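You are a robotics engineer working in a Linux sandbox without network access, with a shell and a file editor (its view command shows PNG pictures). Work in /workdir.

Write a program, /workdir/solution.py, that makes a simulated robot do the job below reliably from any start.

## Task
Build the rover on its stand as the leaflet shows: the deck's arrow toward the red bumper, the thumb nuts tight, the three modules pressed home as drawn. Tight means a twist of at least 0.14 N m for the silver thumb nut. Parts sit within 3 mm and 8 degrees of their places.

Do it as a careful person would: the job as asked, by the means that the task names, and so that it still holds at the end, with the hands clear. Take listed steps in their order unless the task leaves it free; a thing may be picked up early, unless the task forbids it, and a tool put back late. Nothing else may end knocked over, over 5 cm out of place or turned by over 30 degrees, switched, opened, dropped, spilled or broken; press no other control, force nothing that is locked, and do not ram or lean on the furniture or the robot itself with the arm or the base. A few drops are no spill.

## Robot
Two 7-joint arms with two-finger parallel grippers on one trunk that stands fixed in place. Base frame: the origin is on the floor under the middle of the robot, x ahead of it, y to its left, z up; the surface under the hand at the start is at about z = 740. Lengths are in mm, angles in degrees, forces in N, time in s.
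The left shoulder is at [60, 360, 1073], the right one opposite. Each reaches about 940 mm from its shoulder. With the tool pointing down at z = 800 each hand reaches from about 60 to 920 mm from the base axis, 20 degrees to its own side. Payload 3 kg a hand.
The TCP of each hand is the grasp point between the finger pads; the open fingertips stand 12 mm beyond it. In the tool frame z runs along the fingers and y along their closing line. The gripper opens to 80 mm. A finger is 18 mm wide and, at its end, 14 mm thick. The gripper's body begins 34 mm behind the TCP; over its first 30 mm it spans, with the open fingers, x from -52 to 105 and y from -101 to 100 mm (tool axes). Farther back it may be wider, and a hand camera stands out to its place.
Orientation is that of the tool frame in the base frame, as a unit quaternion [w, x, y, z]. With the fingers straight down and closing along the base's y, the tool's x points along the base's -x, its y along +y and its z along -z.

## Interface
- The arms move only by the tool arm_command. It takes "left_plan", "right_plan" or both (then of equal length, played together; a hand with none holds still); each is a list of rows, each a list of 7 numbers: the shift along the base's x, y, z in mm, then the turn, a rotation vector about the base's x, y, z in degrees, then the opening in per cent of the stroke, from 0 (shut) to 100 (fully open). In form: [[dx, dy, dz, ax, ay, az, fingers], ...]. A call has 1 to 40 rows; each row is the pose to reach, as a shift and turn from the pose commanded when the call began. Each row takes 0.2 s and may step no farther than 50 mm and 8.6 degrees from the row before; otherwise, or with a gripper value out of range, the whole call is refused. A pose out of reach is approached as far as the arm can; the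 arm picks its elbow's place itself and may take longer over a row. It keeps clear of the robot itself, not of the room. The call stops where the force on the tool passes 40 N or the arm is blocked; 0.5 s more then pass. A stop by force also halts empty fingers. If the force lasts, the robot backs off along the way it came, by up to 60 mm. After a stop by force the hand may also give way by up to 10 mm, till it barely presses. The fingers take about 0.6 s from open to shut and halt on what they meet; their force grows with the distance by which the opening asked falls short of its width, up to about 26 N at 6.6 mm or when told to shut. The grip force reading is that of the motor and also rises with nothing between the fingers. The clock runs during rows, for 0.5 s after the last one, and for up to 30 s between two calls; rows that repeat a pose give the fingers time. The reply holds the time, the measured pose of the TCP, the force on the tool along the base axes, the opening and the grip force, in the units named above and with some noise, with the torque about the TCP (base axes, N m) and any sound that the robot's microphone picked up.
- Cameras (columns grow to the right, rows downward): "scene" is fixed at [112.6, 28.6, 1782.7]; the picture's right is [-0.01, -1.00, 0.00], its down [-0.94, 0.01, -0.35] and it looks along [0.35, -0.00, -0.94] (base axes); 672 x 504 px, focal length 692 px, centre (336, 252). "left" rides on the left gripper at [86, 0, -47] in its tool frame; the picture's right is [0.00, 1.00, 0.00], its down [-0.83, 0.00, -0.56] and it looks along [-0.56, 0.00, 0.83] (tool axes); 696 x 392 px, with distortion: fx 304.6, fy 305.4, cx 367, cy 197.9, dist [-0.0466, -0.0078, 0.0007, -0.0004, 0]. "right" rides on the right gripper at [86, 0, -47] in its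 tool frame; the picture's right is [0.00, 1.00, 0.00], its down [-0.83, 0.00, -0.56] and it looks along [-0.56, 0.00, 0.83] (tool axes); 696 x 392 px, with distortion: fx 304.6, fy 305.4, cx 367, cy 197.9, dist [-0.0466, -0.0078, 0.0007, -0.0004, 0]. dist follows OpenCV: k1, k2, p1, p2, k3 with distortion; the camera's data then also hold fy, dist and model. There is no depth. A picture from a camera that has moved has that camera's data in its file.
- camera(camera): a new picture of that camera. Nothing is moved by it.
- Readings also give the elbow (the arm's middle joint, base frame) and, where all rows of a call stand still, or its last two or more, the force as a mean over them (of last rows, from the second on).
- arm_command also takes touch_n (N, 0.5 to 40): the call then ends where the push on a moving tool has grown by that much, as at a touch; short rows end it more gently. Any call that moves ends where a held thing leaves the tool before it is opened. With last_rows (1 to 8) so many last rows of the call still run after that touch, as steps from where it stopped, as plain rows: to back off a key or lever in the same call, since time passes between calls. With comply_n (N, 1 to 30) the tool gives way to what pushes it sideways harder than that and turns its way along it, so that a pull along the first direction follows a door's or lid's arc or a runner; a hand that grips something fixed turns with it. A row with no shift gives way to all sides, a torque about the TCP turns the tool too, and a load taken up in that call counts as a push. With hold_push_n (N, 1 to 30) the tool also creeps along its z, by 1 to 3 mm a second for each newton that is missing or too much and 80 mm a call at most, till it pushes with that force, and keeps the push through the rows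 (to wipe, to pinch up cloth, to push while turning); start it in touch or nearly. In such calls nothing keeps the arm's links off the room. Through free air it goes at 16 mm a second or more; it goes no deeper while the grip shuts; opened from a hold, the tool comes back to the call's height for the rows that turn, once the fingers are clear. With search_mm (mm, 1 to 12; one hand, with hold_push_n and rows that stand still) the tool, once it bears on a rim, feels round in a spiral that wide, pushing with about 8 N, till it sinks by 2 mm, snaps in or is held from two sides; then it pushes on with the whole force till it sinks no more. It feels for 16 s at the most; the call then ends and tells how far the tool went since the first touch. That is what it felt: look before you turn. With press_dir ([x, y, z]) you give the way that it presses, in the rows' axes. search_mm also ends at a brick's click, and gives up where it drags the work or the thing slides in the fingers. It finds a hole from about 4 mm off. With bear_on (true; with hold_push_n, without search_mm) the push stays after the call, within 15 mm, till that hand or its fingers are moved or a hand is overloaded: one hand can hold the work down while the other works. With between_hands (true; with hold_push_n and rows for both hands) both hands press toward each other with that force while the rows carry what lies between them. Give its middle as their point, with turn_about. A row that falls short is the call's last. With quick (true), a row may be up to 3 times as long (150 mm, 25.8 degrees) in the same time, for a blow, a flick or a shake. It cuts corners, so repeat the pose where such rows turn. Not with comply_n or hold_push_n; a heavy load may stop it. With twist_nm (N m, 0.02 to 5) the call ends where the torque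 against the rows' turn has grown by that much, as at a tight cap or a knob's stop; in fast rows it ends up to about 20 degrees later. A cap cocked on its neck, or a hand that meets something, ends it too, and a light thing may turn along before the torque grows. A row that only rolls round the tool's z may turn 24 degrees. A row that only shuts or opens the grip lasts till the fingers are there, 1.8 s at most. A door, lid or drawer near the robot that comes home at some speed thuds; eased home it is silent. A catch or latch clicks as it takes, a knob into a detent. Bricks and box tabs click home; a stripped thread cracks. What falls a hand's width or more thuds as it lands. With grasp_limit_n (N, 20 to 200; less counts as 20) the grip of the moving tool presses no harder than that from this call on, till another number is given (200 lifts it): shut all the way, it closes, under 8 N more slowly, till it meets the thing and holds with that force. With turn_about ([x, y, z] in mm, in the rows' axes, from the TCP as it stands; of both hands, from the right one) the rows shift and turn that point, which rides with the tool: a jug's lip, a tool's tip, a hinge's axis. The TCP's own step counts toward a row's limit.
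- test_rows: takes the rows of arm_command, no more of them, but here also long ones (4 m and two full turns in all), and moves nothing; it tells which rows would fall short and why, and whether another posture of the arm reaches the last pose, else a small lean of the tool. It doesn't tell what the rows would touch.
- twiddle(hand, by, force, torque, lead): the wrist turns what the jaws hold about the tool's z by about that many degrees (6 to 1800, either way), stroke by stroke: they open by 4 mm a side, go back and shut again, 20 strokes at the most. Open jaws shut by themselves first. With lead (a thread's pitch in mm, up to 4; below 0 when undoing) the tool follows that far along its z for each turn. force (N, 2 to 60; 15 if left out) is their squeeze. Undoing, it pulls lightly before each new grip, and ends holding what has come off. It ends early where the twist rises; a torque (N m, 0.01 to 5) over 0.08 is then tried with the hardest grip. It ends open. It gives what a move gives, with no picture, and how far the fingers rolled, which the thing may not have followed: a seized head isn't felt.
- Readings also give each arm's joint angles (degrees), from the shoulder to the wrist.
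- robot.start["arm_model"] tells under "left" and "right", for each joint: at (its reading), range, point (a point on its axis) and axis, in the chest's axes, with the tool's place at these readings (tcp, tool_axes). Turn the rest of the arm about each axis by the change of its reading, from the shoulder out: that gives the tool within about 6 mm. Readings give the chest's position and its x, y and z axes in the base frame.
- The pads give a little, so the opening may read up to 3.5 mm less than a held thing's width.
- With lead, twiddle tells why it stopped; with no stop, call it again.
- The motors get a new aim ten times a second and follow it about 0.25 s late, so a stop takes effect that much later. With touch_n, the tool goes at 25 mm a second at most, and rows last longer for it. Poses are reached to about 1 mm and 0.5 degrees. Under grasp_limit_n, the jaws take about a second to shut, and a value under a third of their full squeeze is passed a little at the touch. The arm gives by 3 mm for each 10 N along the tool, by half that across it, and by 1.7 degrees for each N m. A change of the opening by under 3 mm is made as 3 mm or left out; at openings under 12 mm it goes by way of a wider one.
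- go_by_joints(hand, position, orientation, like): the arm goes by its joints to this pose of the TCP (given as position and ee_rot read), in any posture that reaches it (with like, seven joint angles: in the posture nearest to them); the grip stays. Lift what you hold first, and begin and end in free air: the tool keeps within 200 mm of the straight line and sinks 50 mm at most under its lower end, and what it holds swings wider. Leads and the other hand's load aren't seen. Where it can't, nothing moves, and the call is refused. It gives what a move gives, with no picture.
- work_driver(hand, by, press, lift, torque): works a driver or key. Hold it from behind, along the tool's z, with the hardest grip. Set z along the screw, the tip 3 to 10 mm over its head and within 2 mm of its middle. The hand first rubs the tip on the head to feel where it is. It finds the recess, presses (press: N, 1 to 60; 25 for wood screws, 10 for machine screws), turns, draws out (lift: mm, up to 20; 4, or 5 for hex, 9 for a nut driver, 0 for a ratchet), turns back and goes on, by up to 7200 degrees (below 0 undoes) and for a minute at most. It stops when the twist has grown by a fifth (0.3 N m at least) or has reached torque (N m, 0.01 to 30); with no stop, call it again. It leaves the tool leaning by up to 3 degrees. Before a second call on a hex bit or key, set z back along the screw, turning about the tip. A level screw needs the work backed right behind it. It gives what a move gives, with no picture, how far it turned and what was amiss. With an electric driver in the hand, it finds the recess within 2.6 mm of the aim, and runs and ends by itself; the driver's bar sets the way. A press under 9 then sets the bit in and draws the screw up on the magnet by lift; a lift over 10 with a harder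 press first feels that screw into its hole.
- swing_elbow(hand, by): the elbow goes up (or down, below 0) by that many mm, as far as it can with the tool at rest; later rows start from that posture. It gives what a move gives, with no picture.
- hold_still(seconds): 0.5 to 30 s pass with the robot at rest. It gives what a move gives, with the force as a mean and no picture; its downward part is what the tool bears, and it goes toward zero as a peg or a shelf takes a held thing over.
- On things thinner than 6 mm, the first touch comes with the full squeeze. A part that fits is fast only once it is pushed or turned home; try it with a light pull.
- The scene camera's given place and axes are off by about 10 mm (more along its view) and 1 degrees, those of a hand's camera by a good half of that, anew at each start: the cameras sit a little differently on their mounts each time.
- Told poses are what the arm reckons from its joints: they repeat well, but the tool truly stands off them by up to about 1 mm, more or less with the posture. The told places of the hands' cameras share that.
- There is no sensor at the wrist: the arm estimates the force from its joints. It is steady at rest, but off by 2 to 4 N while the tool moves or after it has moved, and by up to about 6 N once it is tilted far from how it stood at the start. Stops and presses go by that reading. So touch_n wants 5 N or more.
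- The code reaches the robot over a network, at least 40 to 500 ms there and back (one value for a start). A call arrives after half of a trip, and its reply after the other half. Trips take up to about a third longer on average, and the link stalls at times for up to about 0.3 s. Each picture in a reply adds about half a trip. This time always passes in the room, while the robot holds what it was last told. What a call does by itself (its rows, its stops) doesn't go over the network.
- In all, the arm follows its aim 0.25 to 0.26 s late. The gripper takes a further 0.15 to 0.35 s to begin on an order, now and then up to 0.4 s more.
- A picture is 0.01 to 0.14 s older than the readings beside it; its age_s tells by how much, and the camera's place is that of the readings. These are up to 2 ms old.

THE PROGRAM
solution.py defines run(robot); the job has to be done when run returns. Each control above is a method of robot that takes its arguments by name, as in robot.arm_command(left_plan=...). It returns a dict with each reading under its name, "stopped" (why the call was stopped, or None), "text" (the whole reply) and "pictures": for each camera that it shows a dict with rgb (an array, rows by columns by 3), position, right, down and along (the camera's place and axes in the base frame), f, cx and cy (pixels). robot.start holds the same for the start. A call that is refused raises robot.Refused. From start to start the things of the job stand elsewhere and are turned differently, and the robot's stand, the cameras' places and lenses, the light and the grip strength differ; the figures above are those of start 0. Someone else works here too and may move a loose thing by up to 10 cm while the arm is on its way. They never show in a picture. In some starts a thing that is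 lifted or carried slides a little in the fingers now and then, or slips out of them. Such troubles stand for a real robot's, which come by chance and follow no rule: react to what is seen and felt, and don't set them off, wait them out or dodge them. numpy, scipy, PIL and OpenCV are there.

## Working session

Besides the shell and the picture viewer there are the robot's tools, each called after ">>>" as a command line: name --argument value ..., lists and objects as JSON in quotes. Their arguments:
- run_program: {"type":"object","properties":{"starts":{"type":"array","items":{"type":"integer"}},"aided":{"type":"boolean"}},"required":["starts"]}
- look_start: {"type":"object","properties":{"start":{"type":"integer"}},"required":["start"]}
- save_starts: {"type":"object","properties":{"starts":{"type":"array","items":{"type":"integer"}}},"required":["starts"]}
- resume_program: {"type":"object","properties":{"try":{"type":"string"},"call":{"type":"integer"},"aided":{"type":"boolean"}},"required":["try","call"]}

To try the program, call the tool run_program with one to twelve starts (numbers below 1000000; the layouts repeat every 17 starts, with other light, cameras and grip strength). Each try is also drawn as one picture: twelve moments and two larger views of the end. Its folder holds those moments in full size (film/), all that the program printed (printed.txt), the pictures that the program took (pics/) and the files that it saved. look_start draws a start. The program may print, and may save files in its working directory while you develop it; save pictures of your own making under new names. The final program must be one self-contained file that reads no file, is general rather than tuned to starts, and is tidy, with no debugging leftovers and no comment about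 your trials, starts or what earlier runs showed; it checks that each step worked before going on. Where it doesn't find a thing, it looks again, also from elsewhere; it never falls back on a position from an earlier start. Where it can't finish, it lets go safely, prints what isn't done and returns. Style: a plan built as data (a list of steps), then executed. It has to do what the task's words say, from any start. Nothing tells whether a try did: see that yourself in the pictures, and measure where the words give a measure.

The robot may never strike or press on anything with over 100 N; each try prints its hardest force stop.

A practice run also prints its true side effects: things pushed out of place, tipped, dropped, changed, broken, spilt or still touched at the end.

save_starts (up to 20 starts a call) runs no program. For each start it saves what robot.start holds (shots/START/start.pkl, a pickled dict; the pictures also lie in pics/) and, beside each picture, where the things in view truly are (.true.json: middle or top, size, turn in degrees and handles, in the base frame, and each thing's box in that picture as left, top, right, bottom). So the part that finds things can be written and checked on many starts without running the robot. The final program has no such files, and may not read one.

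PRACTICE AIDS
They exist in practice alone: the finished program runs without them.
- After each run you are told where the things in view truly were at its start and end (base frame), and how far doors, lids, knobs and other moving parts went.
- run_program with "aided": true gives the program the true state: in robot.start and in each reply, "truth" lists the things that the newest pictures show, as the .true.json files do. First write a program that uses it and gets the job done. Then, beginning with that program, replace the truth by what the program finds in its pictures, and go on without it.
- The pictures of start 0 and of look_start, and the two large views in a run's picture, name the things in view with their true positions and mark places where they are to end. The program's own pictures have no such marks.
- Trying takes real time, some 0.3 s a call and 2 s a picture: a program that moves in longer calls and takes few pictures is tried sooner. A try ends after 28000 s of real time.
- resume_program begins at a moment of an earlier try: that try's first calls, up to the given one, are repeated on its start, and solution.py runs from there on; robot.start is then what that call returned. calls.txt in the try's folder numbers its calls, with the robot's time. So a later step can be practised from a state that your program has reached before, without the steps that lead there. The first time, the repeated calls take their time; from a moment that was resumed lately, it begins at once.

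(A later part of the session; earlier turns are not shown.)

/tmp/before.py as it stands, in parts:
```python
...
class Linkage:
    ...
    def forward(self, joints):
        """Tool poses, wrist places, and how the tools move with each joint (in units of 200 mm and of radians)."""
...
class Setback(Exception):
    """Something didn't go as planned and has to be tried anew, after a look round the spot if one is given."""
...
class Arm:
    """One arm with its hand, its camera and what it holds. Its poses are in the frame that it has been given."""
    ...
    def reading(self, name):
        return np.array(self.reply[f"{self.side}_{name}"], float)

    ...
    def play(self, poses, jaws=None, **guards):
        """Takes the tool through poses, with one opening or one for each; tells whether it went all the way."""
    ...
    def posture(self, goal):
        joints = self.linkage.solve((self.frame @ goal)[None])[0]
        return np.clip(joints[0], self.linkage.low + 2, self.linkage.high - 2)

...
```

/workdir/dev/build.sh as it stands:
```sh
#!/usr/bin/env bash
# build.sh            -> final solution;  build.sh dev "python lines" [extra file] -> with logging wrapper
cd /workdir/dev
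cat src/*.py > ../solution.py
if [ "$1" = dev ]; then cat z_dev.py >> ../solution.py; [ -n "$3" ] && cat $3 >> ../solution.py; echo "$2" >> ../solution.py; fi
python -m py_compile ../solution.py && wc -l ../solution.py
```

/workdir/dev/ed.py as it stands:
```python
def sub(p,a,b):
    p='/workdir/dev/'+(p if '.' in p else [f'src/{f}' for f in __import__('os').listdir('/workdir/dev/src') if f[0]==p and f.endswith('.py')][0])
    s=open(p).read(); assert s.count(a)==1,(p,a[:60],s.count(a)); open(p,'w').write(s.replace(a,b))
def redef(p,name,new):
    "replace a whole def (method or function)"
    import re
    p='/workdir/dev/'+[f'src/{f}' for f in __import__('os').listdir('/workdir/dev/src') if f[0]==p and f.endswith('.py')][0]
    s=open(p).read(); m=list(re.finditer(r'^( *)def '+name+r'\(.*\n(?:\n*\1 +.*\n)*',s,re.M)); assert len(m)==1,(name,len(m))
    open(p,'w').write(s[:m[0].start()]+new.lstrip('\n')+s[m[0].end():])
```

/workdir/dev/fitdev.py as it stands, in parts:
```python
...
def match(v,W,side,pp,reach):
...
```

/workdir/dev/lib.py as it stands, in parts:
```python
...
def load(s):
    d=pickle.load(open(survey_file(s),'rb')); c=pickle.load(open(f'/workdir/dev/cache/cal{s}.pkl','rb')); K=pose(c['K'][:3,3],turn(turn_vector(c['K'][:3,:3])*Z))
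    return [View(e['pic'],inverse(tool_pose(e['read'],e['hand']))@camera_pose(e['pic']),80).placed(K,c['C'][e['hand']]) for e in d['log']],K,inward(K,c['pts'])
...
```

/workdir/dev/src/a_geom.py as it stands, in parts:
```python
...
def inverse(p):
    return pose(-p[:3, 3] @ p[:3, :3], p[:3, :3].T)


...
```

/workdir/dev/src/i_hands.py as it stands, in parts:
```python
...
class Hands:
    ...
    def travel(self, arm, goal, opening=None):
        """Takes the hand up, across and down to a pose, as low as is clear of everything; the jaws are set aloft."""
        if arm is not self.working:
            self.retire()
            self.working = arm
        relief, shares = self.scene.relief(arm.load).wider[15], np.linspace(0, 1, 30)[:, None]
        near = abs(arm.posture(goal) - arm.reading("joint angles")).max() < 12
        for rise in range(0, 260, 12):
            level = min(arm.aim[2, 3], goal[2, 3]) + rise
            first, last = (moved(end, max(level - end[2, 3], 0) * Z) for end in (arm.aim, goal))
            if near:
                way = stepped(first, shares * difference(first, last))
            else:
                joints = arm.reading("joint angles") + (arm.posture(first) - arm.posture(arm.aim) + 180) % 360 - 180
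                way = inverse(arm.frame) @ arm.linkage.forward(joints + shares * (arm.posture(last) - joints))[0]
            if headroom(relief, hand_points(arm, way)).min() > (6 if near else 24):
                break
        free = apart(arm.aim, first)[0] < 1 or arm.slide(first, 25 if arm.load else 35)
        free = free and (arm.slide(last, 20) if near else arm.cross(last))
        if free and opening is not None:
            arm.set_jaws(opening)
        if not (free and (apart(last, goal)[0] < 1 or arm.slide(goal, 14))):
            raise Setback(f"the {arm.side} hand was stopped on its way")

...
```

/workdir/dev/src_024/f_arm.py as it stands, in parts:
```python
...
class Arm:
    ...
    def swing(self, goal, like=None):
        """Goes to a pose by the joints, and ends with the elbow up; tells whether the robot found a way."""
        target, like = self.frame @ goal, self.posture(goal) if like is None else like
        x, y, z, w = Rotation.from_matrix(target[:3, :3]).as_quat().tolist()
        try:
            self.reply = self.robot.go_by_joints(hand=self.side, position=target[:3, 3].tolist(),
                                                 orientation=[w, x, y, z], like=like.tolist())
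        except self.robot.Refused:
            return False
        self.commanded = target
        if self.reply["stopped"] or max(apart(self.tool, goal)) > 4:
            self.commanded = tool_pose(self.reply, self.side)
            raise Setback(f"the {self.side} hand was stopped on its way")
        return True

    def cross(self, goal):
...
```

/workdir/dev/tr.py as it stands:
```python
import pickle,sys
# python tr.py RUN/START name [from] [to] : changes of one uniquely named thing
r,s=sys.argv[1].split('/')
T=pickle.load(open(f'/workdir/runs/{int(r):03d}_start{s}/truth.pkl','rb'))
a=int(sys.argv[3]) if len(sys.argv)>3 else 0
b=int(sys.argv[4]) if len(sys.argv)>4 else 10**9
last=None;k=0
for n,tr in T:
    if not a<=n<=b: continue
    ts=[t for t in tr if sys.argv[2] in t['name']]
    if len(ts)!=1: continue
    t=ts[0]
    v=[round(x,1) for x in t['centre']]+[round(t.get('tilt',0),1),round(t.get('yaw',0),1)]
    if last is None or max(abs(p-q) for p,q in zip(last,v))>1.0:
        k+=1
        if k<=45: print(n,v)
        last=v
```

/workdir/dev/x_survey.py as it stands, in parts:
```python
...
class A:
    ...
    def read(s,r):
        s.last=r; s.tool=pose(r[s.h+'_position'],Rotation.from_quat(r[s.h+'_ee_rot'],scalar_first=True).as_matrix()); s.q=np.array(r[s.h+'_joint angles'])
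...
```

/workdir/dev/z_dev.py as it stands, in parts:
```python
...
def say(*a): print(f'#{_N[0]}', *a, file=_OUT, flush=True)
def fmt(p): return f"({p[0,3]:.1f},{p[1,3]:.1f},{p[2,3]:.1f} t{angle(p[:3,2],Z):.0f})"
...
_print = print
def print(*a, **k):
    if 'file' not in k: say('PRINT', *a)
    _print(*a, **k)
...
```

>>> run_program --starts '[205,206,207,209,210,212,213,214,215,218,219,220]' --aided true

```text
start 205: the program ran to its end; ended at 2100 s after 1155 calls; force stops 0; side effects: none; picture: runs/026_start205/film.png
truly, at the start (base frame, mm): wheel drive middle [355.0, 272.0, 781.0], turned -90.0 degrees; wheel drive middle [301.0, 444.0, 768.0], turned 50.0 degrees; wheel drive middle [402.0, 384.0, 768.0], turned 32.0 degrees; wheel drive middle [538.0, 383.0, 768.0], turned 176.0 degrees; rover battery middle [369.0, 139.0, 757.0], turned -163.0 degrees; deck spacer middle [273.0, -15.0, 760.0], turned 30.0 degrees; deck spacer middle [404.0, -242.0, 760.0], turned -59.0 degrees; deck spacer middle [400.0, -100.0, 760.0], turned -116.0 degrees; deck spacer middle [393.0, -296.0, 760.0], turned 68.0 degrees; rover deck middle [478.0, -173.0, 781.0], turned -90.0 degrees; silver thumb nut middle [291.0, -69.0, 754.0], turned 15.0 degrees; silver thumb nut middle [257.0, 83.0, 750.0], turned 58.0 degrees; silver thumb nut middle [255.0, 201.0, 748.0], turned 147.0 degrees; silver thumb nut middle [255.0, -233.0, 748.0], turned -150.0 degrees; motor driver middle [334.0, -143.0, 758.0], turned -79.0 degrees; rover controller middle [331.0, -7.0, 754.0], turned -24.0 degrees
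truly, at the end (base frame, mm): wheel drive middle [424.0, -2.0, 793.0], turned -90.0 degrees; wheel drive middle [424.0, 165.0, 793.0], turned -90.0 degrees; wheel drive middle [492.0, -3.0, 793.0], turned 91.0 degrees; wheel drive middle [492.0, 166.0, 793.0], turned 90.0 degrees; deck spacer middle [423.0, 121.0, 794.0], turned -164.0 degrees; deck spacer middle [422.0, 41.0, 794.0], turned -27.0 degrees; rover deck middle [457.0, 81.0, 827.0], turned -90.0 degrees; silver thumb nut middle [494.0, 121.0, 815.0], turned -114.0 degrees; silver thumb nut middle [422.0, 122.0, 815.0], turned 172.0 degrees; silver thumb nut middle [494.0, 41.0, 815.0], turned 118.0 degrees; silver thumb nut middle [422.0, 42.0, 815.0], turned 82.0 degrees; motor driver middle [457.0, 159.0, 821.0], turned -90.0 degrees; rover controller middle [458.0, 1.0, 818.0], turned -90.0 degrees; range sensor middle [458.0, 80.0, 856.0], turned -90.0 degrees
place the rear left wheel drive: the wheel drive isn't where it was
place the front right wheel drive: the wheel drive lies otherwise than it seemed
The rover is built.

start 206: the program ran to its end; ended at 2003 s after 1167 calls; force stops 0; side effects: none; picture: runs/026_start206/film.png
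truly, at the start (base frame, mm): wheel drive middle [288.0, 222.0, 768.0], turned 58.0 degrees; wheel drive middle [422.0, 310.0, 768.0], turned -11.0 degrees; wheel drive middle [352.0, 413.0, 767.0], turned 21.0 degrees; wheel drive middle [547.0, 230.0, 763.0], turned -90.0 degrees; rover battery middle [294.0, 56.0, 757.0], turned 133.0 degrees; deck spacer middle [271.0, -66.0, 760.0], turned -24.0 degrees; deck spacer middle [377.0, -111.0, 760.0], turned 9.0 degrees; deck spacer middle [581.0, -32.0, 752.0], turned -119.0 degrees; deck spacer middle [384.0, -13.0, 760.0], turned -157.0 degrees; rover deck middle [478.0, -223.0, 781.0], turned -90.0 degrees; silver thumb nut middle [535.0, 22.0, 754.0], turned -54.0 degrees; silver thumb nut middle [251.0, 137.0, 750.0], turned 97.0 degrees; silver thumb nut middle [256.0, -141.0, 750.0], turned 95.0 degrees; silver thumb nut middle [300.0, -231.0, 754.0], turned -26.0 degrees; motor driver middle [411.0, -369.0, 750.0], turned 116.0 degrees; rover controller middle [365.0, -218.0, 755.0], turned -144.0 degrees
truly, at the end (base frame, mm): wheel drive middle [424.0, -52.0, 793.0], turned -90.0 degrees; wheel drive middle [424.0, 115.0, 793.0], turned -90.0 degrees; wheel drive middle [491.0, 115.0, 793.0], turned 90.0 degrees; wheel drive middle [491.0, -52.0, 793.0], turned 90.0 degrees; deck spacer middle [422.0, -9.0, 794.0], turned -61.0 degrees; deck spacer middle [422.0, 72.0, 794.0], turned 66.0 degrees; rover deck middle [458.0, 31.0, 827.0], turned -90.0 degrees; silver thumb nut middle [494.0, 72.0, 815.0], turned -82.0 degrees; silver thumb nut middle [422.0, -9.0, 815.0], turned 151.0 degrees; silver thumb nut middle [422.0, 71.0, 815.0], turned 127.0 degrees; silver thumb nut middle [494.0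, -8.0, 815.0], turned -142.0 degrees; motor driver middle [459.0, 109.0, 820.0], turned -90.0 degrees; rover controller middle [458.0, -49.0, 817.0], turned -90.0 degrees; range sensor middle [458.0, 30.0, 856.0], turned -90.0 degrees
place the rear left wheel drive: the left hand was stopped on its way
place the rear left wheel drive: the wheel drive didn't come up
The rover is built.

start 207: the program ran to its end; ended at 1986 s after 1233 calls; force stops 0; side effects: none; picture: runs/026_start207/film.png
truly, at the start (base frame, mm): wheel drive middle [555.0, 222.0, 781.0], turned -91.0 degrees; wheel drive middle [536.0, 398.0, 768.0], turned -26.0 degrees; wheel drive middle [617.0, 204.0, 773.0], turned 145.0 degrees; wheel drive middle [650.0, 357.0, 768.0], turned -161.0 degrees; rover battery middle [749.0, 265.0, 757.0], turned 57.0 degrees; deck spacer middle [468.0, 168.0, 760.0], turned -83.0 degrees; deck spacer middle [531.0, -244.0, 760.0], turned 66.0 degrees; deck spacer middle [546.0, -298.0, 760.0], turned 132.0 degrees; deck spacer middle [756.0, -20.0, 746.0], turned -84.0 degrees; rover deck middle [678.0, -223.0, 781.0], turned -90.0 degrees; silver thumb nut middle [594.0, 5.0, 754.0], turned -16.0 degrees; silver thumb nut middle [555.0, -2.0, 754.0], turned -9.0 degrees; silver thumb nut middle [451.0, -309.0, 750.0], turned -88.0 degrees; silver thumb nut middle [465.0, 92.0, 754.0], turned 42.0 degrees; motor driver middle [740.0, -85.0, 758.0], turned 109.0 degrees; rover controller middle [536.0, -413.0, 746.0], turned 118.0 degrees
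truly, at the end (base frame, mm): wheel drive middle [691.0, 115.0, 793.0], turned 90.0 degrees; wheel drive middle [624.0, 115.0, 793.0], turned -90.0 degrees; wheel drive middle [625.0, -53.0, 793.0], turned -90.0 degrees; wheel drive middle [692.0, -52.0, 793.0], turned 90.0 degrees; rover battery middle [658.0, 31.0, 793.0], turned 90.0 degrees; deck spacer middle [622.0, 72.0, 794.0], turned 95.0 degrees; deck spacer middle [622.0, -9.0, 794.0], turned 116.0 degrees; rover deck middle [658.0, 31.0, 827.0], turned -90.0 degrees; silver thumb nut middle [694.0, 72.0, 815.0], turned 165.0 degrees; silver thumb nut middle [622.0, 71.0, 815.0], turned -91.0 degrees; silver thumb nut middle [622.0, -9.0, 815.0], turned -9.0 degrees; silver thumb nut middle [694.0, -8.0, 815.0], turned -85.0 degrees; motor driver middle [659.0, 109.0, 820.0], turned -90.0 degrees; rover controller middle [658.0, -49.0, 817.0], turned -90.0 degrees; range sensor middle [658.0, 30.0, 856.0], turned -90.0 degrees
place the range sensor: the range sensor lies otherwise than it seemed
The rover is built.

start 209: the program ran to its end; ended at 1925 s after 1048 calls; force stops 0; side effects: none; picture: runs/026_start209/film.png
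truly, at the start (base frame, mm): wheel drive middle [573.0, 289.0, 768.0], turned 59.0 degrees; wheel drive middle [469.0, 164.0, 768.0], turned 134.0 degrees; wheel drive middle [510.0, 34.0, 768.0], turned -141.0 degrees; wheel drive middle [721.0, 130.0, 763.0], turned -77.0 degrees; rover battery middle [430.0, -58.0, 757.0], turned -73.0 degrees; deck spacer middle [420.0, -177.0, 760.0], turned 1.0 degrees; deck spacer middle [504.0, -330.0, 760.0], turned -33.0 degrees; deck spacer middle [527.0, -247.0, 760.0], turned 69.0 degrees; deck spacer middle [626.0, -447.0, 760.0], turned -179.0 degrees; rover deck middle [628.0, -323.0, 781.0], turned -90.0 degrees; silver thumb nut middle [401.0, 151.0, 750.0], turned -86.0 degrees; silver thumb nut middle [417.0, -125.0, 754.0], turned -113.0 degrees; silver thumb nut middle [466.0, -279.0, 754.0], turned -13.0 degrees; silver thumb nut middle [414.0, 106.0, 754.0], turned -169.0 degrees; motor driver middle [555.0, -298.0, 757.0], turned 19.0 degrees; rover controller middle [730.0, -189.0, 746.0], turned -129.0 degrees
truly, at the end (base frame, mm): wheel drive middle [574.0, 15.0, 793.0], turned -90.0 degrees; wheel drive middle [642.0, 15.0, 793.0], turned 90.0 degrees; wheel drive middle [642.0, -152.0, 793.0], turned 90.0 degrees; wheel drive middle [573.0, -152.0, 793.0], turned -90.0 degrees; rover battery middle [608.0, -69.0, 793.0], turned -90.0 degrees; deck spacer middle [572.0, -29.0, 794.0], turned -38.0 degrees; deck spacer middle [643.0, -28.0, 794.0], turned 38.0 degrees; rover deck middle [608.0, -68.0, 827.0], turned -90.0 degrees; silver thumb nut middle [572.0, -108.0, 815.0], turned -83.0 degrees; silver thumb nut middle [644.0, -28.0, 815.0], turned 48.0 degrees; silver thumb nut middle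 [644.0, -108.0, 815.0], turned -84.0 degrees; silver thumb nut middle [572.0, -28.0, 815.0], turned 67.0 degrees; motor driver middle [607.0, 10.0, 820.0], turned -90.0 degrees; rover controller middle [609.0, -148.0, 817.0], turned -90.0 degrees; range sensor middle [608.0, -70.0, 856.0], turned -90.0 degrees
The rover is built.

start 210: the program ran to its end; ended at 2177 s after 1313 calls; force stops 0; side effects: none; picture: runs/026_start210/film.png
truly, at the start (base frame, mm): wheel drive middle [630.0, 253.0, 768.0], turned -165.0 degrees; wheel drive middle [564.0, 158.0, 781.0], turned -43.0 degrees; wheel drive middle [681.0, 173.0, 760.0], turned -90.0 degrees; wheel drive middle [432.0, 336.0, 768.0], turned 102.0 degrees; rover battery middle [421.0, 64.0, 757.0], turned 137.0 degrees; deck spacer middle [364.0, 285.0, 760.0], turned 81.0 degrees; deck spacer middle [473.0, -150.0, 760.0], turned 11.0 degrees; deck spacer middle [666.0, -142.0, 752.0], turned 21.0 degrees; deck spacer middle [512.0, -249.0, 760.0], turned 163.0 degrees; rover deck middle [578.0, -273.0, 781.0], turned -90.0 degrees; silver thumb nut middle [356.0, 143.0, 749.0], turned 116.0 degrees; silver thumb nut middle [377.0, -399.0, 754.0], turned -107.0 degrees; silver thumb nut middle [651.0, -15.0, 748.0], turned -87.0 degrees; silver thumb nut middle [374.0, -87.0, 754.0], turned 52.0 degrees; motor driver middle [463.0, -240.0, 762.0], turned -90.0 degrees; rover controller middle [653.0, -79.0, 746.0], turned 175.0 degrees
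truly, at the end (base frame, mm): wheel drive middle [591.0, -102.0, 793.0], turned 90.0 degrees; wheel drive middle [524.0, -102.0, 793.0], turned -90.0 degrees; wheel drive middle [592.0, 65.0, 793.0], turned 90.0 degrees; wheel drive middle [524.0, 66.0, 793.0], turned -90.0 degrees; deck spacer middle [522.0, 22.0, 794.0], turned -127.0 degrees; rover deck middle [558.0, -19.0, 827.0], turned -90.0 degrees; silver thumb nut middle [522.0, 21.0, 815.0], turned 60.0 degrees; silver thumb nut middle [522.0, -59.0, 815.0], turned 94.0 degrees; silver thumb nut middle [594.0, -59.0, 815.0], turned 27.0 degrees; silver thumb nut middle [594.0, 21.0, 815.0], turned -16.0 degrees; motor driver middle [557.0, 59.0, 821.0], turned -90.0 degrees; rover controller middle [558.0, -99.0, 817.0], turned -90.0 degrees; range sensor middle [557.0, -21.0, 856.0], turned -90.0 degrees
make room round the chassis: the controller lies otherwise than it seemed
place the rear left wheel drive: the left hand was stopped on its way
place the rear right wheel drive: the jaws missed the wheel drive
place the rear right wheel drive: the jaws missed the wheel drive
place the range sensor: the right hand was stopped on its way
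The rover is built.

start 212: the program ran to its end; ended at 1843 s after 1111 calls; force stops 0; side effects: none; picture: runs/026_start212/film.png
truly, at the start (base frame, mm): wheel drive middle [357.0, 211.0, 768.0], turned -12.0 degrees; wheel drive middle [367.0, 274.0, 768.0], turned -90.0 degrees; wheel drive middle [475.0, 160.0, 773.0], turned 115.0 degrees; wheel drive middle [587.0, 215.0, 768.0], turned 174.0 degrees; rover battery middle [334.0, 58.0, 757.0], turned -33.0 degrees; deck spacer middle [335.0, -268.0, 760.0], turned -162.0 degrees; deck spacer middle [585.0, -154.0, 760.0], turned -8.0 degrees; deck spacer middle [448.0, -319.0, 760.0], turned -92.0 degrees; deck spacer middle [443.0, -185.0, 760.0], turned 148.0 degrees; rover deck middle [528.0, -273.0, 781.0], turned -90.0 degrees; silver thumb nut middle [351.0, -150.0, 754.0], turned -3.0 degrees; silver thumb nut middle [375.0, -13.0, 754.0], turned 26.0 degrees; silver thumb nut middle [321.0, -321.0, 754.0], turned 53.0 degrees; silver thumb nut middle [322.0, -213.0, 754.0], turned -122.0 degrees; motor driver middle [377.0, -311.0, 757.0], turned -172.0 degrees; rover controller middle [602.0, -94.0, 752.0], turned 107.0 degrees
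truly, at the end (base frame, mm): wheel drive middle [473.0, 65.0, 793.0], turned -90.0 degrees; wheel drive middle [541.0, -102.0, 793.0], turned 90.0 degrees; wheel drive middle [473.0, -103.0, 793.0], turned -90.0 degrees; wheel drive middle [541.0, 65.0, 793.0], turned 90.0 degrees; rover battery middle [507.0, -19.0, 792.0], turned 90.0 degrees; deck spacer middle [472.0, 22.0, 794.0], turned 103.0 degrees; deck spacer middle [471.0, -59.0, 794.0], turned -162.0 degrees; rover deck middle [508.0, -19.0, 827.0], turned -90.0 degrees; silver thumb nut middle [543.0, -58.0, 815.0], turned 21.0 degrees; silver thumb nut middle [543.0, 22.0, 815.0], turned 79.0 degrees; silver thumb nut middle [471.0, -58.0, 815.0], turned -47.0 degrees; silver thumb nut middle [471.0, 22.0, 815.0], turned -170.0 degrees; motor driver middle [508.0, 59.0, 820.0], turned -90.0 degrees; rover controller middle [509.0, -99.0, 817.0], turned -89.0 degrees; range sensor middle [508.0, -22.0, 857.0], turned -90.0 degrees
place the controller: the controller lies otherwise than it seemed
place the controller: the controller isn't where it was
The rover is built.

start 213: the program ran to its end; ended at 2239 s after 1170 calls; force stops 0; side effects: none; picture: runs/026_start213/film.png
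truly, at the start (base frame, mm): wheel drive middle [403.0, 203.0, 768.0], turned -93.0 degrees; wheel drive middle [658.0, 218.0, 763.0], turned -42.0 degrees; wheel drive middle [574.0, 184.0, 773.0], turned -99.0 degrees; wheel drive middle [521.0, 407.0, 768.0], turned 9.0 degrees; rover battery middle [398.0, 104.0, 757.0], turned -26.0 degrees; deck spacer middle [364.0, -170.0, 760.0], turned -138.0 degrees; deck spacer middle [489.0, -46.0, 760.0], turned 30.0 degrees; deck spacer middle [437.0, -210.0, 760.0], turned 59.0 degrees; deck spacer middle [433.0, -145.0, 760.0], turned -158.0 degrees; rover deck middle [578.0, -223.0, 781.0], turned -90.0 degrees; silver thumb nut middle [620.0, 16.0, 754.0], turned -76.0 degrees; silver thumb nut middle [355.0, -271.0, 748.0], turned -90.0 degrees; silver thumb nut middle [357.0, -40.0, 750.0], turned 153.0 degrees; silver thumb nut middle [357.0, -311.0, 750.0], turned 93.0 degrees; motor driver middle [498.0, -177.0, 758.0], turned 30.0 degrees; rover controller middle [464.0, -253.0, 758.0], turned -90.0 degrees
truly, at the end (base frame, mm): wheel drive middle [592.0, 115.0, 793.0], turned 90.0 degrees; wheel drive middle [524.0, 115.0, 793.0], turned -90.0 degrees; wheel drive middle [524.0, -52.0, 793.0], turned -90.0 degrees; wheel drive middle [591.0, -52.0, 793.0], turned 90.0 degrees; deck spacer middle [522.0, 72.0, 794.0], turned -56.0 degrees; rover deck middle [558.0, 31.0, 827.0], turned -90.0 degrees; silver thumb nut middle [521.0, -8.0, 815.0], turned -90.0 degrees; silver thumb nut middle [593.0, -8.0, 815.0], turned 121.0 degrees; silver thumb nut middle [593.0, 72.0, 815.0], turned 131.0 degrees; silver thumb nut middle [521.0, 72.0, 815.0], turned -76.0 degrees; motor driver middle [558.0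, 109.0, 820.0], turned -90.0 degrees; rover controller middle [558.0, -49.0, 817.0], turned -90.0 degrees; range sensor middle [558.0, 29.0, 856.0], turned -90.0 degrees
place the rear left thumb nut: the right hand was stopped on its way
place the rear left thumb nut: the right hand was stopped on its way
The rover is built.

start 214: the program ran to its end; ended at 1635 s after 1103 calls; force stops 0; side effects: none; picture: runs/026_start214/film.png
truly, at the start (base frame, mm): wheel drive middle [379.0, 148.0, 768.0], turned 77.0 degrees; wheel drive middle [687.0, 156.0, 765.0], turned -62.0 degrees; wheel drive middle [558.0, 133.0, 768.0], turned -110.0 degrees; wheel drive middle [647.0, 323.0, 763.0], turned -74.0 degrees; rover battery middle [446.0, 12.0, 757.0], turned -78.0 degrees; deck spacer middle [373.0, 42.0, 760.0], turned -154.0 degrees; deck spacer middle [634.0, -114.0, 760.0], turned 69.0 degrees; deck spacer middle [501.0, -202.0, 760.0], turned -169.0 degrees; deck spacer middle [736.0, -298.0, 752.0], turned 60.0 degrees; rover deck middle [578.0, -273.0, 781.0], turned -90.0 degrees; silver thumb nut middle [351.0, -21.0, 750.0], turned 69.0 degrees; silver thumb nut middle [405.0, -301.0, 754.0], turned 150.0 degrees; silver thumb nut middle [355.0, -143.0, 748.0], turned -67.0 degrees; silver thumb nut middle [418.0, -86.0, 754.0], turned 146.0 degrees; motor driver middle [495.0, -452.0, 750.0], turned -18.0 degrees; rover controller middle [507.0, -271.0, 754.0], turned 168.0 degrees
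truly, at the end (base frame, mm): wheel drive middle [593.0, -102.0, 793.0], turned 90.0 degrees; wheel drive middle [525.0, -102.0, 793.0], turned -90.0 degrees; wheel drive middle [592.0, 66.0, 793.0], turned 90.0 degrees; wheel drive middle [524.0, 66.0, 793.0], turned -90.0 degrees; rover battery middle [558.0, -18.0, 793.0], turned 90.0 degrees; deck spacer middle [522.0, 21.0, 794.0], turned -138.0 degrees; deck spacer middle [594.0, 21.0, 794.0], turned 151.0 degrees; deck spacer middle [594.0, -58.0, 794.0], turned -156.0 degrees; deck spacer middle [522.0, -59.0, 794.0], turned 3.0 degrees; rover deck middle [559.0, -19.0, 827.0], turned -90.0 degrees; silver thumb nut middle [522.0, -58.0, 815.0], turned -172.0 degrees; silver thumb nut middle [522.0, 22.0, 815.0], turned -70.0 degrees; silver thumb nut middle [594.0, -58.0, 815.0], turned -155.0 degrees; silver thumb nut middle [594.0, 22.0, 815.0], turned 126.0 degrees; motor driver middle [559.0, 59.0, 821.0], turned -90.0 degrees; rover controller middle [559.0, -99.0, 817.0], turned -90.0 degrees
place the front right wheel drive: the wheel drive lies otherwise than it seemed
The rover is built.

start 215: the program ran to its end; ended at 1506 s after 1051 calls; force stops 0; side effects: none; picture: runs/026_start215/film.png
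truly, at the start (base frame, mm): wheel drive middle [358.0, 218.0, 768.0], turned -163.0 degrees; wheel drive middle [589.0, 241.0, 765.0], turned 111.0 degrees; wheel drive middle [492.0, 279.0, 768.0], turned 32.0 degrees; wheel drive middle [546.0, 374.0, 768.0], turned -134.0 degrees; rover battery middle [400.0, 139.0, 757.0], turned 125.0 degrees; deck spacer middle [305.0, -50.0, 752.0], turned -60.0 degrees; deck spacer middle [592.0, -28.0, 760.0], turned -99.0 degrees; deck spacer middle [480.0, -368.0, 752.0], turned 103.0 degrees; deck spacer middle [385.0, -304.0, 760.0], turned -165.0 degrees; rover deck middle [528.0, -223.0, 781.0], turned -90.0 degrees; silver thumb nut middle [348.0, -201.0, 754.0], turned 148.0 degrees; silver thumb nut middle [317.0, 8.0, 754.0], turned 30.0 degrees; silver thumb nut middle [316.0, 85.0, 754.0], turned 29.0 degrees; silver thumb nut middle [349.0, -277.0, 754.0], turned 130.0 degrees; motor driver middle [617.0, -223.0, 750.0], turned -65.0 degrees; rover controller middle [395.0, -394.0, 746.0], turned 36.0 degrees
truly, at the end (base frame, mm): wheel drive middle [541.0, -51.0, 793.0], turned 90.0 degrees; wheel drive middle [541.0, 117.0, 793.0], turned 90.0 degrees; wheel drive middle [473.0, 117.0, 793.0], turned -90.0 degrees; wheel drive middle [473.0, -51.0, 793.0], turned -90.0 degrees; deck spacer middle [472.0, 73.0, 794.0], turned 103.0 degrees; rover deck middle [508.0, 32.0, 827.0], turned -90.0 degrees; silver thumb nut middle [472.0, 73.0, 815.0], turned -92.0 degrees; silver thumb nut middle [544.0, 73.0, 815.0], turned 51.0 degrees; silver thumb nut middle [544.0, -7.0, 815.0], turned -76.0 degrees; silver thumb nut middle [472.0, -7.0, 815.0], turned -75.0 degrees; motor driver middle [508.0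, 110.0, 821.0], turned -90.0 degrees; rover controller middle [509.0, -48.0, 817.0], turned -90.0 degrees; range sensor middle [508.0, 30.0, 857.0], turned -90.0 degrees
The rover is built.

start 218: the program ran to its end; ended at 1799 s after 1118 calls; force stops 0; side effects: none; picture: runs/026_start218/film.png
truly, at the start (base frame, mm): wheel drive middle [402.0, 200.0, 772.0], turned -10.0 degrees; wheel drive middle [287.0, 41.0, 768.0], turned 133.0 degrees; wheel drive middle [531.0, 225.0, 765.0], turned 75.0 degrees; wheel drive middle [421.0, 350.0, 768.0], turned 101.0 degrees; rover battery middle [280.0, 217.0, 757.0], turned -178.0 degrees; deck spacer middle [324.0, -105.0, 760.0], turned -57.0 degrees; deck spacer middle [582.0, -236.0, 752.0], turned -5.0 degrees; deck spacer middle [563.0, -47.0, 752.0], turned -53.0 degrees; deck spacer middle [463.0, -391.0, 752.0], turned -116.0 degrees; rover deck middle [478.0, -223.0, 781.0], turned -90.0 degrees; silver thumb nut middle [292.0, -165.0, 754.0], turned 108.0 degrees; silver thumb nut middle [539.0, 24.0, 754.0], turned 75.0 degrees; silver thumb nut middle [399.0, 8.0, 754.0], turned -174.0 degrees; silver thumb nut middle [278.0, -277.0, 754.0], turned 126.0 degrees; motor driver middle [351.0, -161.0, 757.0], turned 74.0 degrees; rover controller middle [364.0, -253.0, 758.0], turned -90.0 degrees
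truly, at the end (base frame, mm): wheel drive middle [424.0, 116.0, 793.0], turned -90.0 degrees; wheel drive middle [492.0, 116.0, 793.0], turned 90.0 degrees; wheel drive middle [492.0, -52.0, 793.0], turned 91.0 degrees; wheel drive middle [424.0, -52.0, 793.0], turned -89.0 degrees; deck spacer middle [422.0, 72.0, 794.0], turned -83.0 degrees; deck spacer middle [422.0, -8.0, 794.0], turned -78.0 degrees; rover deck middle [458.0, 32.0, 827.0], turned -90.0 degrees; silver thumb nut middle [422.0, 72.0, 815.0], turned 16.0 degrees; silver thumb nut middle [494.0, -8.0, 815.0], turned -6.0 degrees; silver thumb nut middle [494.0, 72.0, 815.0], turned -14.0 degrees; silver thumb nut middle [422.0, -8.0, 815.0], turned 28.0 degrees; motor driver middle [457.0, 109.0, 820.0], turned -90.0 degrees; rover controller middle [459.0, -48.0, 818.0], turned -90.0 degrees; range sensor middle [458.0, 30.0, 856.0], turned -90.0 degrees
The rover is built.

start 219: the program ran to its end; ended at 1724 s after 1055 calls; force stops 0; side effects: none; picture: runs/026_start219/film.png
truly, at the start (base frame, mm): wheel drive middle [331.0, 145.0, 768.0], turned 131.0 degrees; wheel drive middle [483.0, 296.0, 768.0], turned 20.0 degrees; wheel drive middle [608.0, 299.0, 763.0], turned -85.0 degrees; wheel drive middle [523.0, 395.0, 768.0], turned -15.0 degrees; rover battery middle [330.0, 302.0, 757.0], turned 150.0 degrees; deck spacer middle [319.0, 87.0, 760.0], turned 3.0 degrees; deck spacer middle [447.0, -130.0, 760.0], turned 144.0 degrees; deck spacer middle [381.0, -113.0, 760.0], turned 163.0 degrees; deck spacer middle [624.0, -128.0, 752.0], turned 71.0 degrees; rover deck middle [528.0, -223.0, 781.0], turned -90.0 degrees; silver thumb nut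 middle [378.0, 7.0, 754.0], turned -128.0 degrees; silver thumb nut middle [599.0, 28.0, 750.0], turned -94.0 degrees; silver thumb nut middle [325.0, -234.0, 754.0], turned -44.0 degrees; silver thumb nut middle [317.0, 12.0, 754.0], turned -16.0 degrees; motor driver middle [416.0, -43.0, 758.0], turned 81.0 degrees; rover controller middle [410.0, -228.0, 755.0], turned -140.0 degrees
truly, at the end (base frame, mm): wheel drive middle [541.0, 116.0, 793.0], turned 90.0 degrees; wheel drive middle [474.0, 115.0, 793.0], turned -90.0 degrees; wheel drive middle [474.0, -52.0, 793.0], turned -89.0 degrees; wheel drive middle [542.0, -52.0, 793.0], turned 91.0 degrees; deck spacer middle [472.0, 71.0, 794.0], turned -32.0 degrees; deck spacer middle [472.0, -9.0, 794.0], turned 1.0 degrees; rover deck middle [508.0, 32.0, 827.0], turned -90.0 degrees; silver thumb nut middle [544.0, 72.0, 815.0], turned -159.0 degrees; silver thumb nut middle [544.0, -8.0, 815.0], turned -78.0 degrees; silver thumb nut middle [472.0, -8.0, 815.0], turned 88.0 degrees; silver thumb nut middle [472.0, 72.0, 815.0], turned -149.0 degrees; motor driver middle [508.0, 110.0, 820.0], turned -90.0 degrees; rover controller middle [508.0, -48.0, 818.0], turned -90.0 degrees; range sensor middle [508.0, 30.0, 856.0], turned -90.0 degrees
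The rover is built.

start 220: the program ran to its end; ended at 1916 s after 1147 calls; force stops 0; side effects: none; picture: runs/026_start220/film.png
truly, at the start (base frame, mm): wheel drive middle [538.0, 196.0, 773.0], turned -24.0 degrees; wheel drive middle [421.0, 325.0, 768.0], turned -116.0 degrees; wheel drive middle [571.0, 351.0, 768.0], turned 61.0 degrees; wheel drive middle [650.0, 195.0, 765.0], turned 139.0 degrees; rover battery middle [452.0, 84.0, 757.0], turned -178.0 degrees; deck spacer middle [376.0, 210.0, 760.0], turned 8.0 degrees; deck spacer middle [472.0, -202.0, 760.0], turned -179.0 degrees; deck spacer middle [636.0, -71.0, 760.0], turned -62.0 degrees; deck spacer middle [452.0, -398.0, 760.0], turned 89.0 degrees; rover deck middle [578.0, -273.0, 781.0], turned -90.0 degrees; silver thumb nut middle [495.0, -33.0, 754.0], turned 146.0 degrees; silver thumb nut middle [372.0, 34.0, 754.0], turned 69.0 degrees; silver thumb nut middle [377.0, -151.0, 754.0], turned 57.0 degrees; silver thumb nut middle [357.0, -369.0, 750.0], turned 154.0 degrees; motor driver middle [537.0, -430.0, 750.0], turned 114.0 degrees; rover controller middle [649.0, -234.0, 746.0], turned 0.0 degrees
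truly, at the end (base frame, mm): wheel drive middle [524.0, -102.0, 793.0], turned -90.0 degrees; wheel drive middle [592.0, -102.0, 793.0], turned 90.0 degrees; wheel drive middle [524.0, 66.0, 793.0], turned -90.0 degrees; wheel drive middle [592.0, 66.0, 793.0], turned 90.0 degrees; rover battery middle [558.0, -18.0, 792.0], turned 90.0 degrees; deck spacer middle [522.0, 22.0, 794.0], turned 117.0 degrees; deck spacer middle [593.0, -58.0, 794.0], turned -137.0 degrees; deck spacer middle [594.0, 22.0, 794.0], turned -161.0 degrees; deck spacer middle [522.0, -58.0, 794.0], turned -157.0 degrees; rover deck middle [558.0, -18.0, 827.0], turned -90.0 degrees; silver thumb nut middle [594.0, 22.0, 815.0], turned -19.0 degrees; silver thumb nut middle [594.0, -58.0, 815.0], turned -74.0 degrees; silver thumb nut middle [522.0, 22.0, 815.0], turned 44.0 degrees; silver thumb nut middle [522.0, -58.0, 815.0], turned 154.0 degrees; motor driver middle [557.0, 60.0, 820.0], turned -90.0 degrees; rover controller middle [559.0, -98.0, 817.0], turned -89.0 degrees
place the front right wheel drive: the wheel drive lies otherwise than it seemed
place the battery: the jaws missed the battery
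The rover is built.
```

```bash
cd /workdir/dev; cp -r src src_026; python tilts.py 026 | cut -c1-150; for s in 206 210 213; do echo == $s; grep -B4 "PRINT.*\(stopped on\|come up\)" ../runs/026_start$s/log.txt | sed 's/ M \[[^]]*\]//; s/, /,/g' | cut -c1-230; done
```

```text
205 drive:0,0,0,0 batty:0 spacr:0,0,0,0 deckk:0 nutt:0,1,0,0 contr:1 drivr:3 | end 4/818 3/821 -
206 drive:0,1,0,0 batty:0 spacr:1,0,1,0 deckk:0 nutt:0,0,1,1 contr:2 drivr:0 | end 1/817 0/820 -
207 drive:1,0,0,0 batty:0 spacr:0,0,2,0 deckk:0 nutt:0,0,0,0 contr:0 drivr:0 | end 0/817 0/820 115/755
209 drive:0,0,1,1 batty:0 spacr:0,1,0,0 deckk:0 nutt:0,0,0,1 contr:1 drivr:0 | end 1/817 0/820 90/749
210 drive:0,0,1,1,0,0 batty:0 spacr:6,1,0,0 deckk:0 nutt:0,0,1,0 contr:1 drivr:0 | end 1/817 1/821 -
212 drive:1,1,0,0 batty:0 spacr:0,0,0,1 deckk:0 nutt:0,0,1,0 contr:1 drivr:0 | end 0/817 1/820 -
213 drive:0,0,0,0 batty:0 spacr:1,0,0,0 deckk:0 nutt:1,1,0,1 contr:3 drivr:0 | end 1/817 1/820 -
214 drive:1,7,3,0 batty:0 spacr:1,0,0,0 deckk:0 nutt:0,2,0,0 contr:1 drivr:0 sensr:1,0,1 | end 0/817 0/821 2/856
215 drive:2,0,0,0 batty:0 spacr:1,0,0,4 deckk:0 nutt:0,0,0,0 contr:0 drivr:0 | end 0/817 1/821 -
218 drive:0,0,1,4 batty:0 spacr:0,0,0,0 deckk:0 nutt:0,0,0,0 contr:2 drivr:0,0,0 | end 2/818 0/820 -
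219 drive:1,0,0,4 batty:0 spacr:0,0,0,0 deckk:0 nutt:0,0,0,0 contr:3 drivr:1 | end 3/818 0/820 -
220 drive:1,0,0,4 batty:0 spacr:0,0,0,0 deckk:0 nutt:0,0,0,0 contr:1 drivr:0 | end 1/817 0/820 -
== 206
#96   . arm l 2 [345.9,429.9,766.7] F [0.9,1.1,-0.2] op 39.4 37.1 q[-13,14,-8,158,61,37,34] 2.9s
#97   . arm l 6 [345.5,429.3,789.7] F [0.4,-0.6,0.0] op 39.4 36.6 q[-12,9,-9,160,56,38,39] 2.7s
#98   . arm l 5 [346.1,429.3,876.0] F [-0.1,0.1,0.2] op 0.0 0.1 q[-14,-11,-11,165,37,47,58] 1.6s
#98   NOTE ['stopped in row 4 (left hand): the held thing left the tool; the commanded pose is now the measured one']
#98 PRINT place the rear left wheel drive: the left hand was stopped on its way
--
#133   settle True 1 0.5 -0.1 0.0 0.1 0.1 -0.1
#134   . arm l 2 [423.3,304.4,804.2] F [0.2,1.3,1.5] op 9.5 36.7 q[-2,13,4,146,31,43,-40] 2.0s
#135   . arm l 6 [423.5,304.5,827.7] F [0.4,0.9,0.6] op 0.0 29.0 q[-2,9,3,147,29,46,-38] 2.5s
#135   NOTE ['stopped in row 6 (left hand): the held thing left the tool; the commanded pose is now the measured one']
#135 PRINT place the rear left wheel drive: the wheel drive didn't come up
== 210
#158   . arm l 2 [573.8,169.1,790.6] F [0.4,1.6,2.4] op 39.3 35.9 q[20,28,0,127,1,23,65] 2.8s
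#159   . arm l 6 [573.5,169.1,812.9] F [0.3,1.2,-1.0] op 39.3 35.5 q[20,25,0,127,1,26,65] 2.4s
#160   . arm l 3 [573.6,168.9,861.5] F [0.4,1.0,-0.7] op 29.4 0.1 q[20,18,0,128,1,31,66] 1.7s
#160   NOTE ['stopped in row 3 (left hand): the held thing left the tool; the commanded pose is now the measured one']
#160 PRINT place the rear left wheel drive: the left hand was stopped on its way
--
#1213   . arm r 6 [442.2,-430.7,780.6] F [-0.8,1.2,-0.8] op 45.2 35.9 q[-16,15,4,156,-6,8,-84] 1.8s
#1214   . arm r 5 [442.2,-430.1,864.7] F [-1.2,0.6,-1.3] op 45.2 36.0 q[-19,-1,9,158,1,23,-89] 1.6s
#1215   . go_ r 0 [493.9,-313.5,868.3] F [0.0,3.7,0.6] op 0.0 25.1 q[0,4,6,148,-3,28,-48] 2.2s
#1215   NOTE ['heard: thud','stopped (right hand): the held thing left the tool; the commanded pose is now the measured one']
#1215 PRINT place the range sensor: the right hand was stopped on its way
== 213
#497   . arm r 6 [390.7,11.4,786.4] F [0.4,0.7,-1.2] op 20.9 35.6 q[48,23,0,136,0,19,91] 1.9s
#498   . arm r 6 [390.5,12.0,894.8] F [-1.4,-0.8,-1.0] op 20.9 35.3 q[48,8,0,137,0,34,91] 1.9s
#499   . go_ r 0 [461.3,44.6,898.8] F [-0.5,0.3,-2.3] op 0.0 26.8 q[43,17,2,123,0,39,59] 2.0s
#499   NOTE ['heard: thud','stopped (right hand): the held thing left the tool; the commanded pose is now the measured one']
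#499 PRINT place the rear left thumb nut: the right hand was stopped on its way
--
#536   . arm r 6 [451.7,44.5,789.6] F [2.1,-2.2,0.0] op 20.8 34.8 q[48,30,-2,124,-52,24,-67] 1.7s
#537   . arm r 6 [451.2,44.6,897.0] F [1.5,-0.9,-1.9] op 20.8 35.2 q[44,15,3,128,-41,33,-79] 1.9s
#538   . go_ r 0 [482.2,47.8,898.7] F [1.1,-0.7,0.1] op 0.0 27.3 q[44,19,3,120,-35,42,-71] 1.9s
#538   NOTE ['heard: thud','stopped (right hand): the held thing left the tool; the commanded pose is now the measured one']
#538 PRINT place the rear left thumb nut: the right hand was stopped on its way
```

```bash
cd /workdir/dev; for s in 205 206 207 209 210 212 213 214 215 218 219 220; do echo -n "$s: "; python tr.py 26/$s "rover chassis" | cut -d' ' -f1-6 | tr -d '[,' | sed 's/\.0//g' | tr '\n' '|' | cut -c1-170; done; for s in 210 220; do echo == $s; grep -B22 "PRINT.*jaws missed" ../runs/026_start$s/log.txt | grep "TAKE\|confirm\|identify\|refind\|PRINT\|arm . 2 " | sed 's/ M \[[^]]*\]//; s/, /,/g; s/ q\[.*//' | cut -c1-150; done
```

```text
205: 206: 207: 246 658 27 794 0 -90]|
209: 210: 212: 213: 214: 248 558 -23 794 0 -90]|
215: 218: 219: 220: == 210
#248   confirm wheel drive 0.97/0.80 0.2 -0.6 -0.5 -0.1 -0.2 -0.3
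#248 TAKE wheel drive (-127.2,-18.2,46.6 t161) left c10.9 w40 op59/54 34/38 -> (-330.0,-35.0,41.0 t90)
#249   . arm l 2 [577.2,-102.2,865.6] F [1.1,0.5,-0.4] op 49.2 0.1
#253   . arm l 2 [525.5,112.8,865.1] F [1.6,0.9,0.6] op 59.4 0.1
#255   . arm l 2 [532.8,85.1,837.7] F [1.0,3.8,0.0] op 59.4 0.1
#257   confirm wheel drive 1.10/0.80 0.3 0.4 -0.0 0.4 0.2 0.3
#257  refind 0.3 0.4 -0.0 0.4 0.2 0.3
#262   . arm l 2 [539.4,112.6,796.9] F [0.5,1.3,0.4] op 42.6 35.5
#263   . arm l 2 [539.4,112.6,796.9] F [0.4,1.4,0.4] op 59.4 0.0
#264 PRINT place the rear right wheel drive: the jaws missed the wheel drive
#285   confirm wheel drive 1.08/0.79 -0.2 -1.2 -0.6 -6.5 1.1 -9.8
#285 TAKE wheel drive (-127.0,-17.3,46.1 t161) left c12.8 w40 op59/54 34/38 -> (-340.0,-25.0,41.0 t90)
#289   . arm l 2 [526.7,112.5,864.6] F [1.2,0.4,1.6] op 59.4 0.1
#293   confirm wheel drive 1.06/0.78 0.1 0.3 0.3 -0.8 0.9 -0.2
#293  refind 0.1 0.3 0.3 -0.8 0.9 -0.2
#296   . arm l 2 [540.4,111.9,796.1] F [1.8,2.4,1.2] op 42.6 36.3
#297   . arm l 2 [540.4,111.9,796.1] F [1.8,2.2,1.3] op 59.7 0.1
#298 PRINT place the rear right wheel drive: the jaws missed the wheel drive
== 220
#293 TAKE battery (-102.0,-105.5,17.4 t0) left c1.4 w70 op80/80 0/0 -> (0.0,0.0,51.5 t0)
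#294   . arm l 2 [465.0,-101.5,859.0] F [-1.3,-0.1,-0.4] op 73.1 0.0
#299   . arm l 2 [457.4,76.4,844.3] F [-0.9,-2.2,1.6] op 79.9 0.0
#300   . arm l 2 [457.3,76.5,868.5] F [-1.3,-1.8,-1.1] op 79.9 0.2
#304   confirm battery 0.77/0.53 0.4 0.5 -1.1 0.5 -0.9 -0.4
#304   identify [-102.  -105.5   17.4] None
#304   confirm battery 0.75/0.48 -0.4 -0.6 -0.2 0.0 0.0 0.4
#304  refind 0.0 -0.1 -0.1 -0.3 0.0 -0.0
#307   . arm l 2 [452.2,84.0,769.8] F [-2.8,-0.7,0.1] op 0.0 20.5
#308   . arm l 2 [452.2,84.0,769.8] F [-2.8,-0.7,0.0] op 79.9 0.1
#309 PRINT place the battery: the jaws missed the battery
```

```bash
cd /workdir/runs; grep -l crack 0*/log.txt; python - <<'E'
import glob,re,numpy as np
rows=[]
for f in sorted(glob.glob('/workdir/runs/0[12]*_start*/log.txt')):
    L=open(f).read()
    g=[float(x) for x in re.findall(r' op (?:3[5-9]|4[45])\.\d (\d+\.\d)',L) if float(x)>12]
    tw=np.array([float(x) for x in re.findall(r'stroke 8 twist (\S+)',L)])
    if g and len(tw): rows.append((np.median(g),f.split('/')[3].replace('_start','/'),len(tw),len(re.findall(r'stroke 282',L)),tw.max(),np.median(tw)))
for r in sorted(rows): print('%.0f %s n%d L%d max%.2f med%.2f'%r,end=' | ')
E
```

```text
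25 018/41 n43 L38 max0.24 med0.09 | 25 024/114 n18 L36 max0.41 med0.14 | 25 026/218 n18 L36 max0.31 med0.12 | 25 018/46 n36 L38 max0.25 med0.08 | 26 015/17 n30 L36 max0.24 med0.08 | 26 024/107 n33 L38 max0.31 med0.08 | 28 026/215 n16 L36 max0.34 med0.15 | 28 015/15 n34 L36 max0.27 med0.10 | 28 018/15 n21 L36 max0.29 med0.09 | 29 024/105 n23 L36 max0.29 med0.07 | 29 026/209 n17 L36 max0.28 med0.15 | 29 026/214 n22 L36 max0.32 med0.12 | 29 018/40 n12 L36 max0.27 med0.18 | 29 026/220 n14 L36 max0.38 med0.20 | 30 015/13 n14 L36 max0.38 med0.18 | 30 024/112 n28 L36 max0.22 med0.12 | 30 024/13 n21 L36 max0.43 med0.14 | 31 015/4 n16 L36 max0.30 med0.15 | 31 015/5 n49 L40 max0.28 med0.04 | 31 014/18 n17 L36 max0.37 med0.15 | 31 014/5 n19 L27 max0.22 med0.07 | 31 024/109 n28 L38 max0.25 med0.07 | 31 026/212 n20 L36 max0.33 med0.11 | 32 018/44 n11 L36 max0.32 med0.23 | 32 024/104 n19 L36 max0.43 med0.12 | 32 026/219 n13 L36 max0.28 med0.19 | 33 018/42 n21 L36 max0.32 med0.12 | 33 026/205 n15 L36 max0.26 med0.16 | 35 013/8 n27 L34 max0.26 med0.02 | 35 026/213 n17 L36 max0.32 med0.15 | 36 018/45 n30 L38 max0.28 med0.11 | 36 015/14 n23 L36 max0.36 med0.11 | 36 018/54 n14 L36 max0.36 med0.23 | 36 024/116 n31 L38 max0.33 med0.08 | 36 026/210 n21 L36 max0.32 med0.15 | 37 013/1 n28 L18 max0.32 med0.01 | 37 015/9 n14 L36 max0.29 med0.18 | 37 026/206 n13 L36 max0.28 med0.20 | 38 014/10 n32 L38 max0.28 med0.11 | 39 014/2 n9 L27 max0.34 med0.19 | 39 015/2 n11 L36 max0.26 med0.18 | 39 026/207 n22 L36 max0.27 med0.11 | 40 015/16 n18 L36 max0.29 med0.12 | 40 015/7 n18 L36 max0.32 med0.14 | 41 014/12 n19 L36 max0.45 med0.08 | 41 018/35 n15 L36 max0.45 med0.16 | 42 013/11 n50 L36 max0.37 med0.06 | 43 024/106 n25 L36 max0.46 med0.09 | 43 013/3 n31 L36 max0.28 med0.10 | 44 014/6 n19 L36 max0.30 med0.15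 | 44 024/102 n30 L36 max0.27 med0.05 | 
```

```bash
cd /workdir/runs; python - <<'E'
import glob,re,collections
C=collections.Counter(); N=collections.Counter(); per=[]
for f in sorted(glob.glob('/workdir/runs/0*_start*/log.txt')):
    if f.split('/')[3][:3] not in ('013','014','015','018','024','026'): continue
    name=None;k=0;ks=[]
    for l in open(f):
        m=re.match(r'#(\d+) TAKE (.*?) \(',l)
        if m: name=m.group(2); N[name]+=1;k+=1
        if 'left the tool' in l: C[name]+=1; ks.append(k)
        if 'PRINT' in l and 'deck' in l and 'Not done' not in l: print(f.split('/')[3],l.strip()[:120])
    per.append(ks)
print({k:(C[k],N[k]) for k in N}); print([p for p in per if p],len(per))
E
```

```text
015_start13 #512 PRINT place the deck: the right hand was stopped on its way
015_start17 #514 PRINT check the parts under the deck: the battery doesn't sit in its place
015_start2 #471 PRINT place the deck: the right hand was stopped on its way
018_start40 #591 PRINT check the parts under the deck: the front right spacer doesn't sit in its place
{'wheel drive': (12, 282), 'battery': (2, 62), 'spacer': (6, 252), 'deck': (2, 53), 'thumb nut': (4, 299), 'controller': (1, 79), 'motor driver': (1, 58), 'range sensor': (5, 104)}
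[[1], [6, 15, 17], [3], [6], [3, 13], [9, 10, 13, 25], [12], [22], [22], [5], [6, 12], [4, 10], [2, 4, 17, 25, 42, 44], [21], [1, 2], [4, 25], [12, 13]] 53
```

```bash
cd /workdir/dev; python - <<'E'
from ed import *
sub('f','''            raise Setback(f"the {self.side} hand was stopped on its way")
        return True
''','''            raise self.stoppage()
        return True

    def stoppage(self):
        why = f" ({self.reply['stopped']})" if self.reply["stopped"] else ""
        return Setback(f"the {self.side} hand didn't get all the way{why}")
''')
sub('i','raise Setback(f"the {arm.side} hand was stopped on its way")','raise arm.stoppage()')
E
cat > x_drop.py <<'E'
_swing, _RD, _DROPS = Arm.swing, np.random.default_rng(), [0]
def _dropping(self, goal, like=None):
    if self.load and like is None and _DROPS[0] < 6 and _RD.random() < (0.4 if self.load.kind.count == 1 else 0.2):
        u = _RD.random(); _DROPS[0] += 1
        q = (1 - u) * self.reading("joint angles") + u * self.posture(goal)
        _swing(self, (inverse(self.frame) @ self.linkage.forward(q[None])[0])[0], q)
        say('DROP', self.load.kind.name, fmt(self.tool @ self.held))
        self.play([self.aim] * 3, self.reading("opening") + 14)
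        self.play([self.aim] * 3, 0)
        raise Setback("test drop")
    return _swing(self, goal, like)
Arm.swing = _dropping
def print(*a, **k):
    if 'file' in k: return _print(*a, **k)
    say('PRINT', *a)
    if a[0].startswith(('Not done', 'The rover')): _print(*[x[:60] for x in a])
E
bash build.sh dev '' x_drop.py
```

```text
2451 ../solution.py
```

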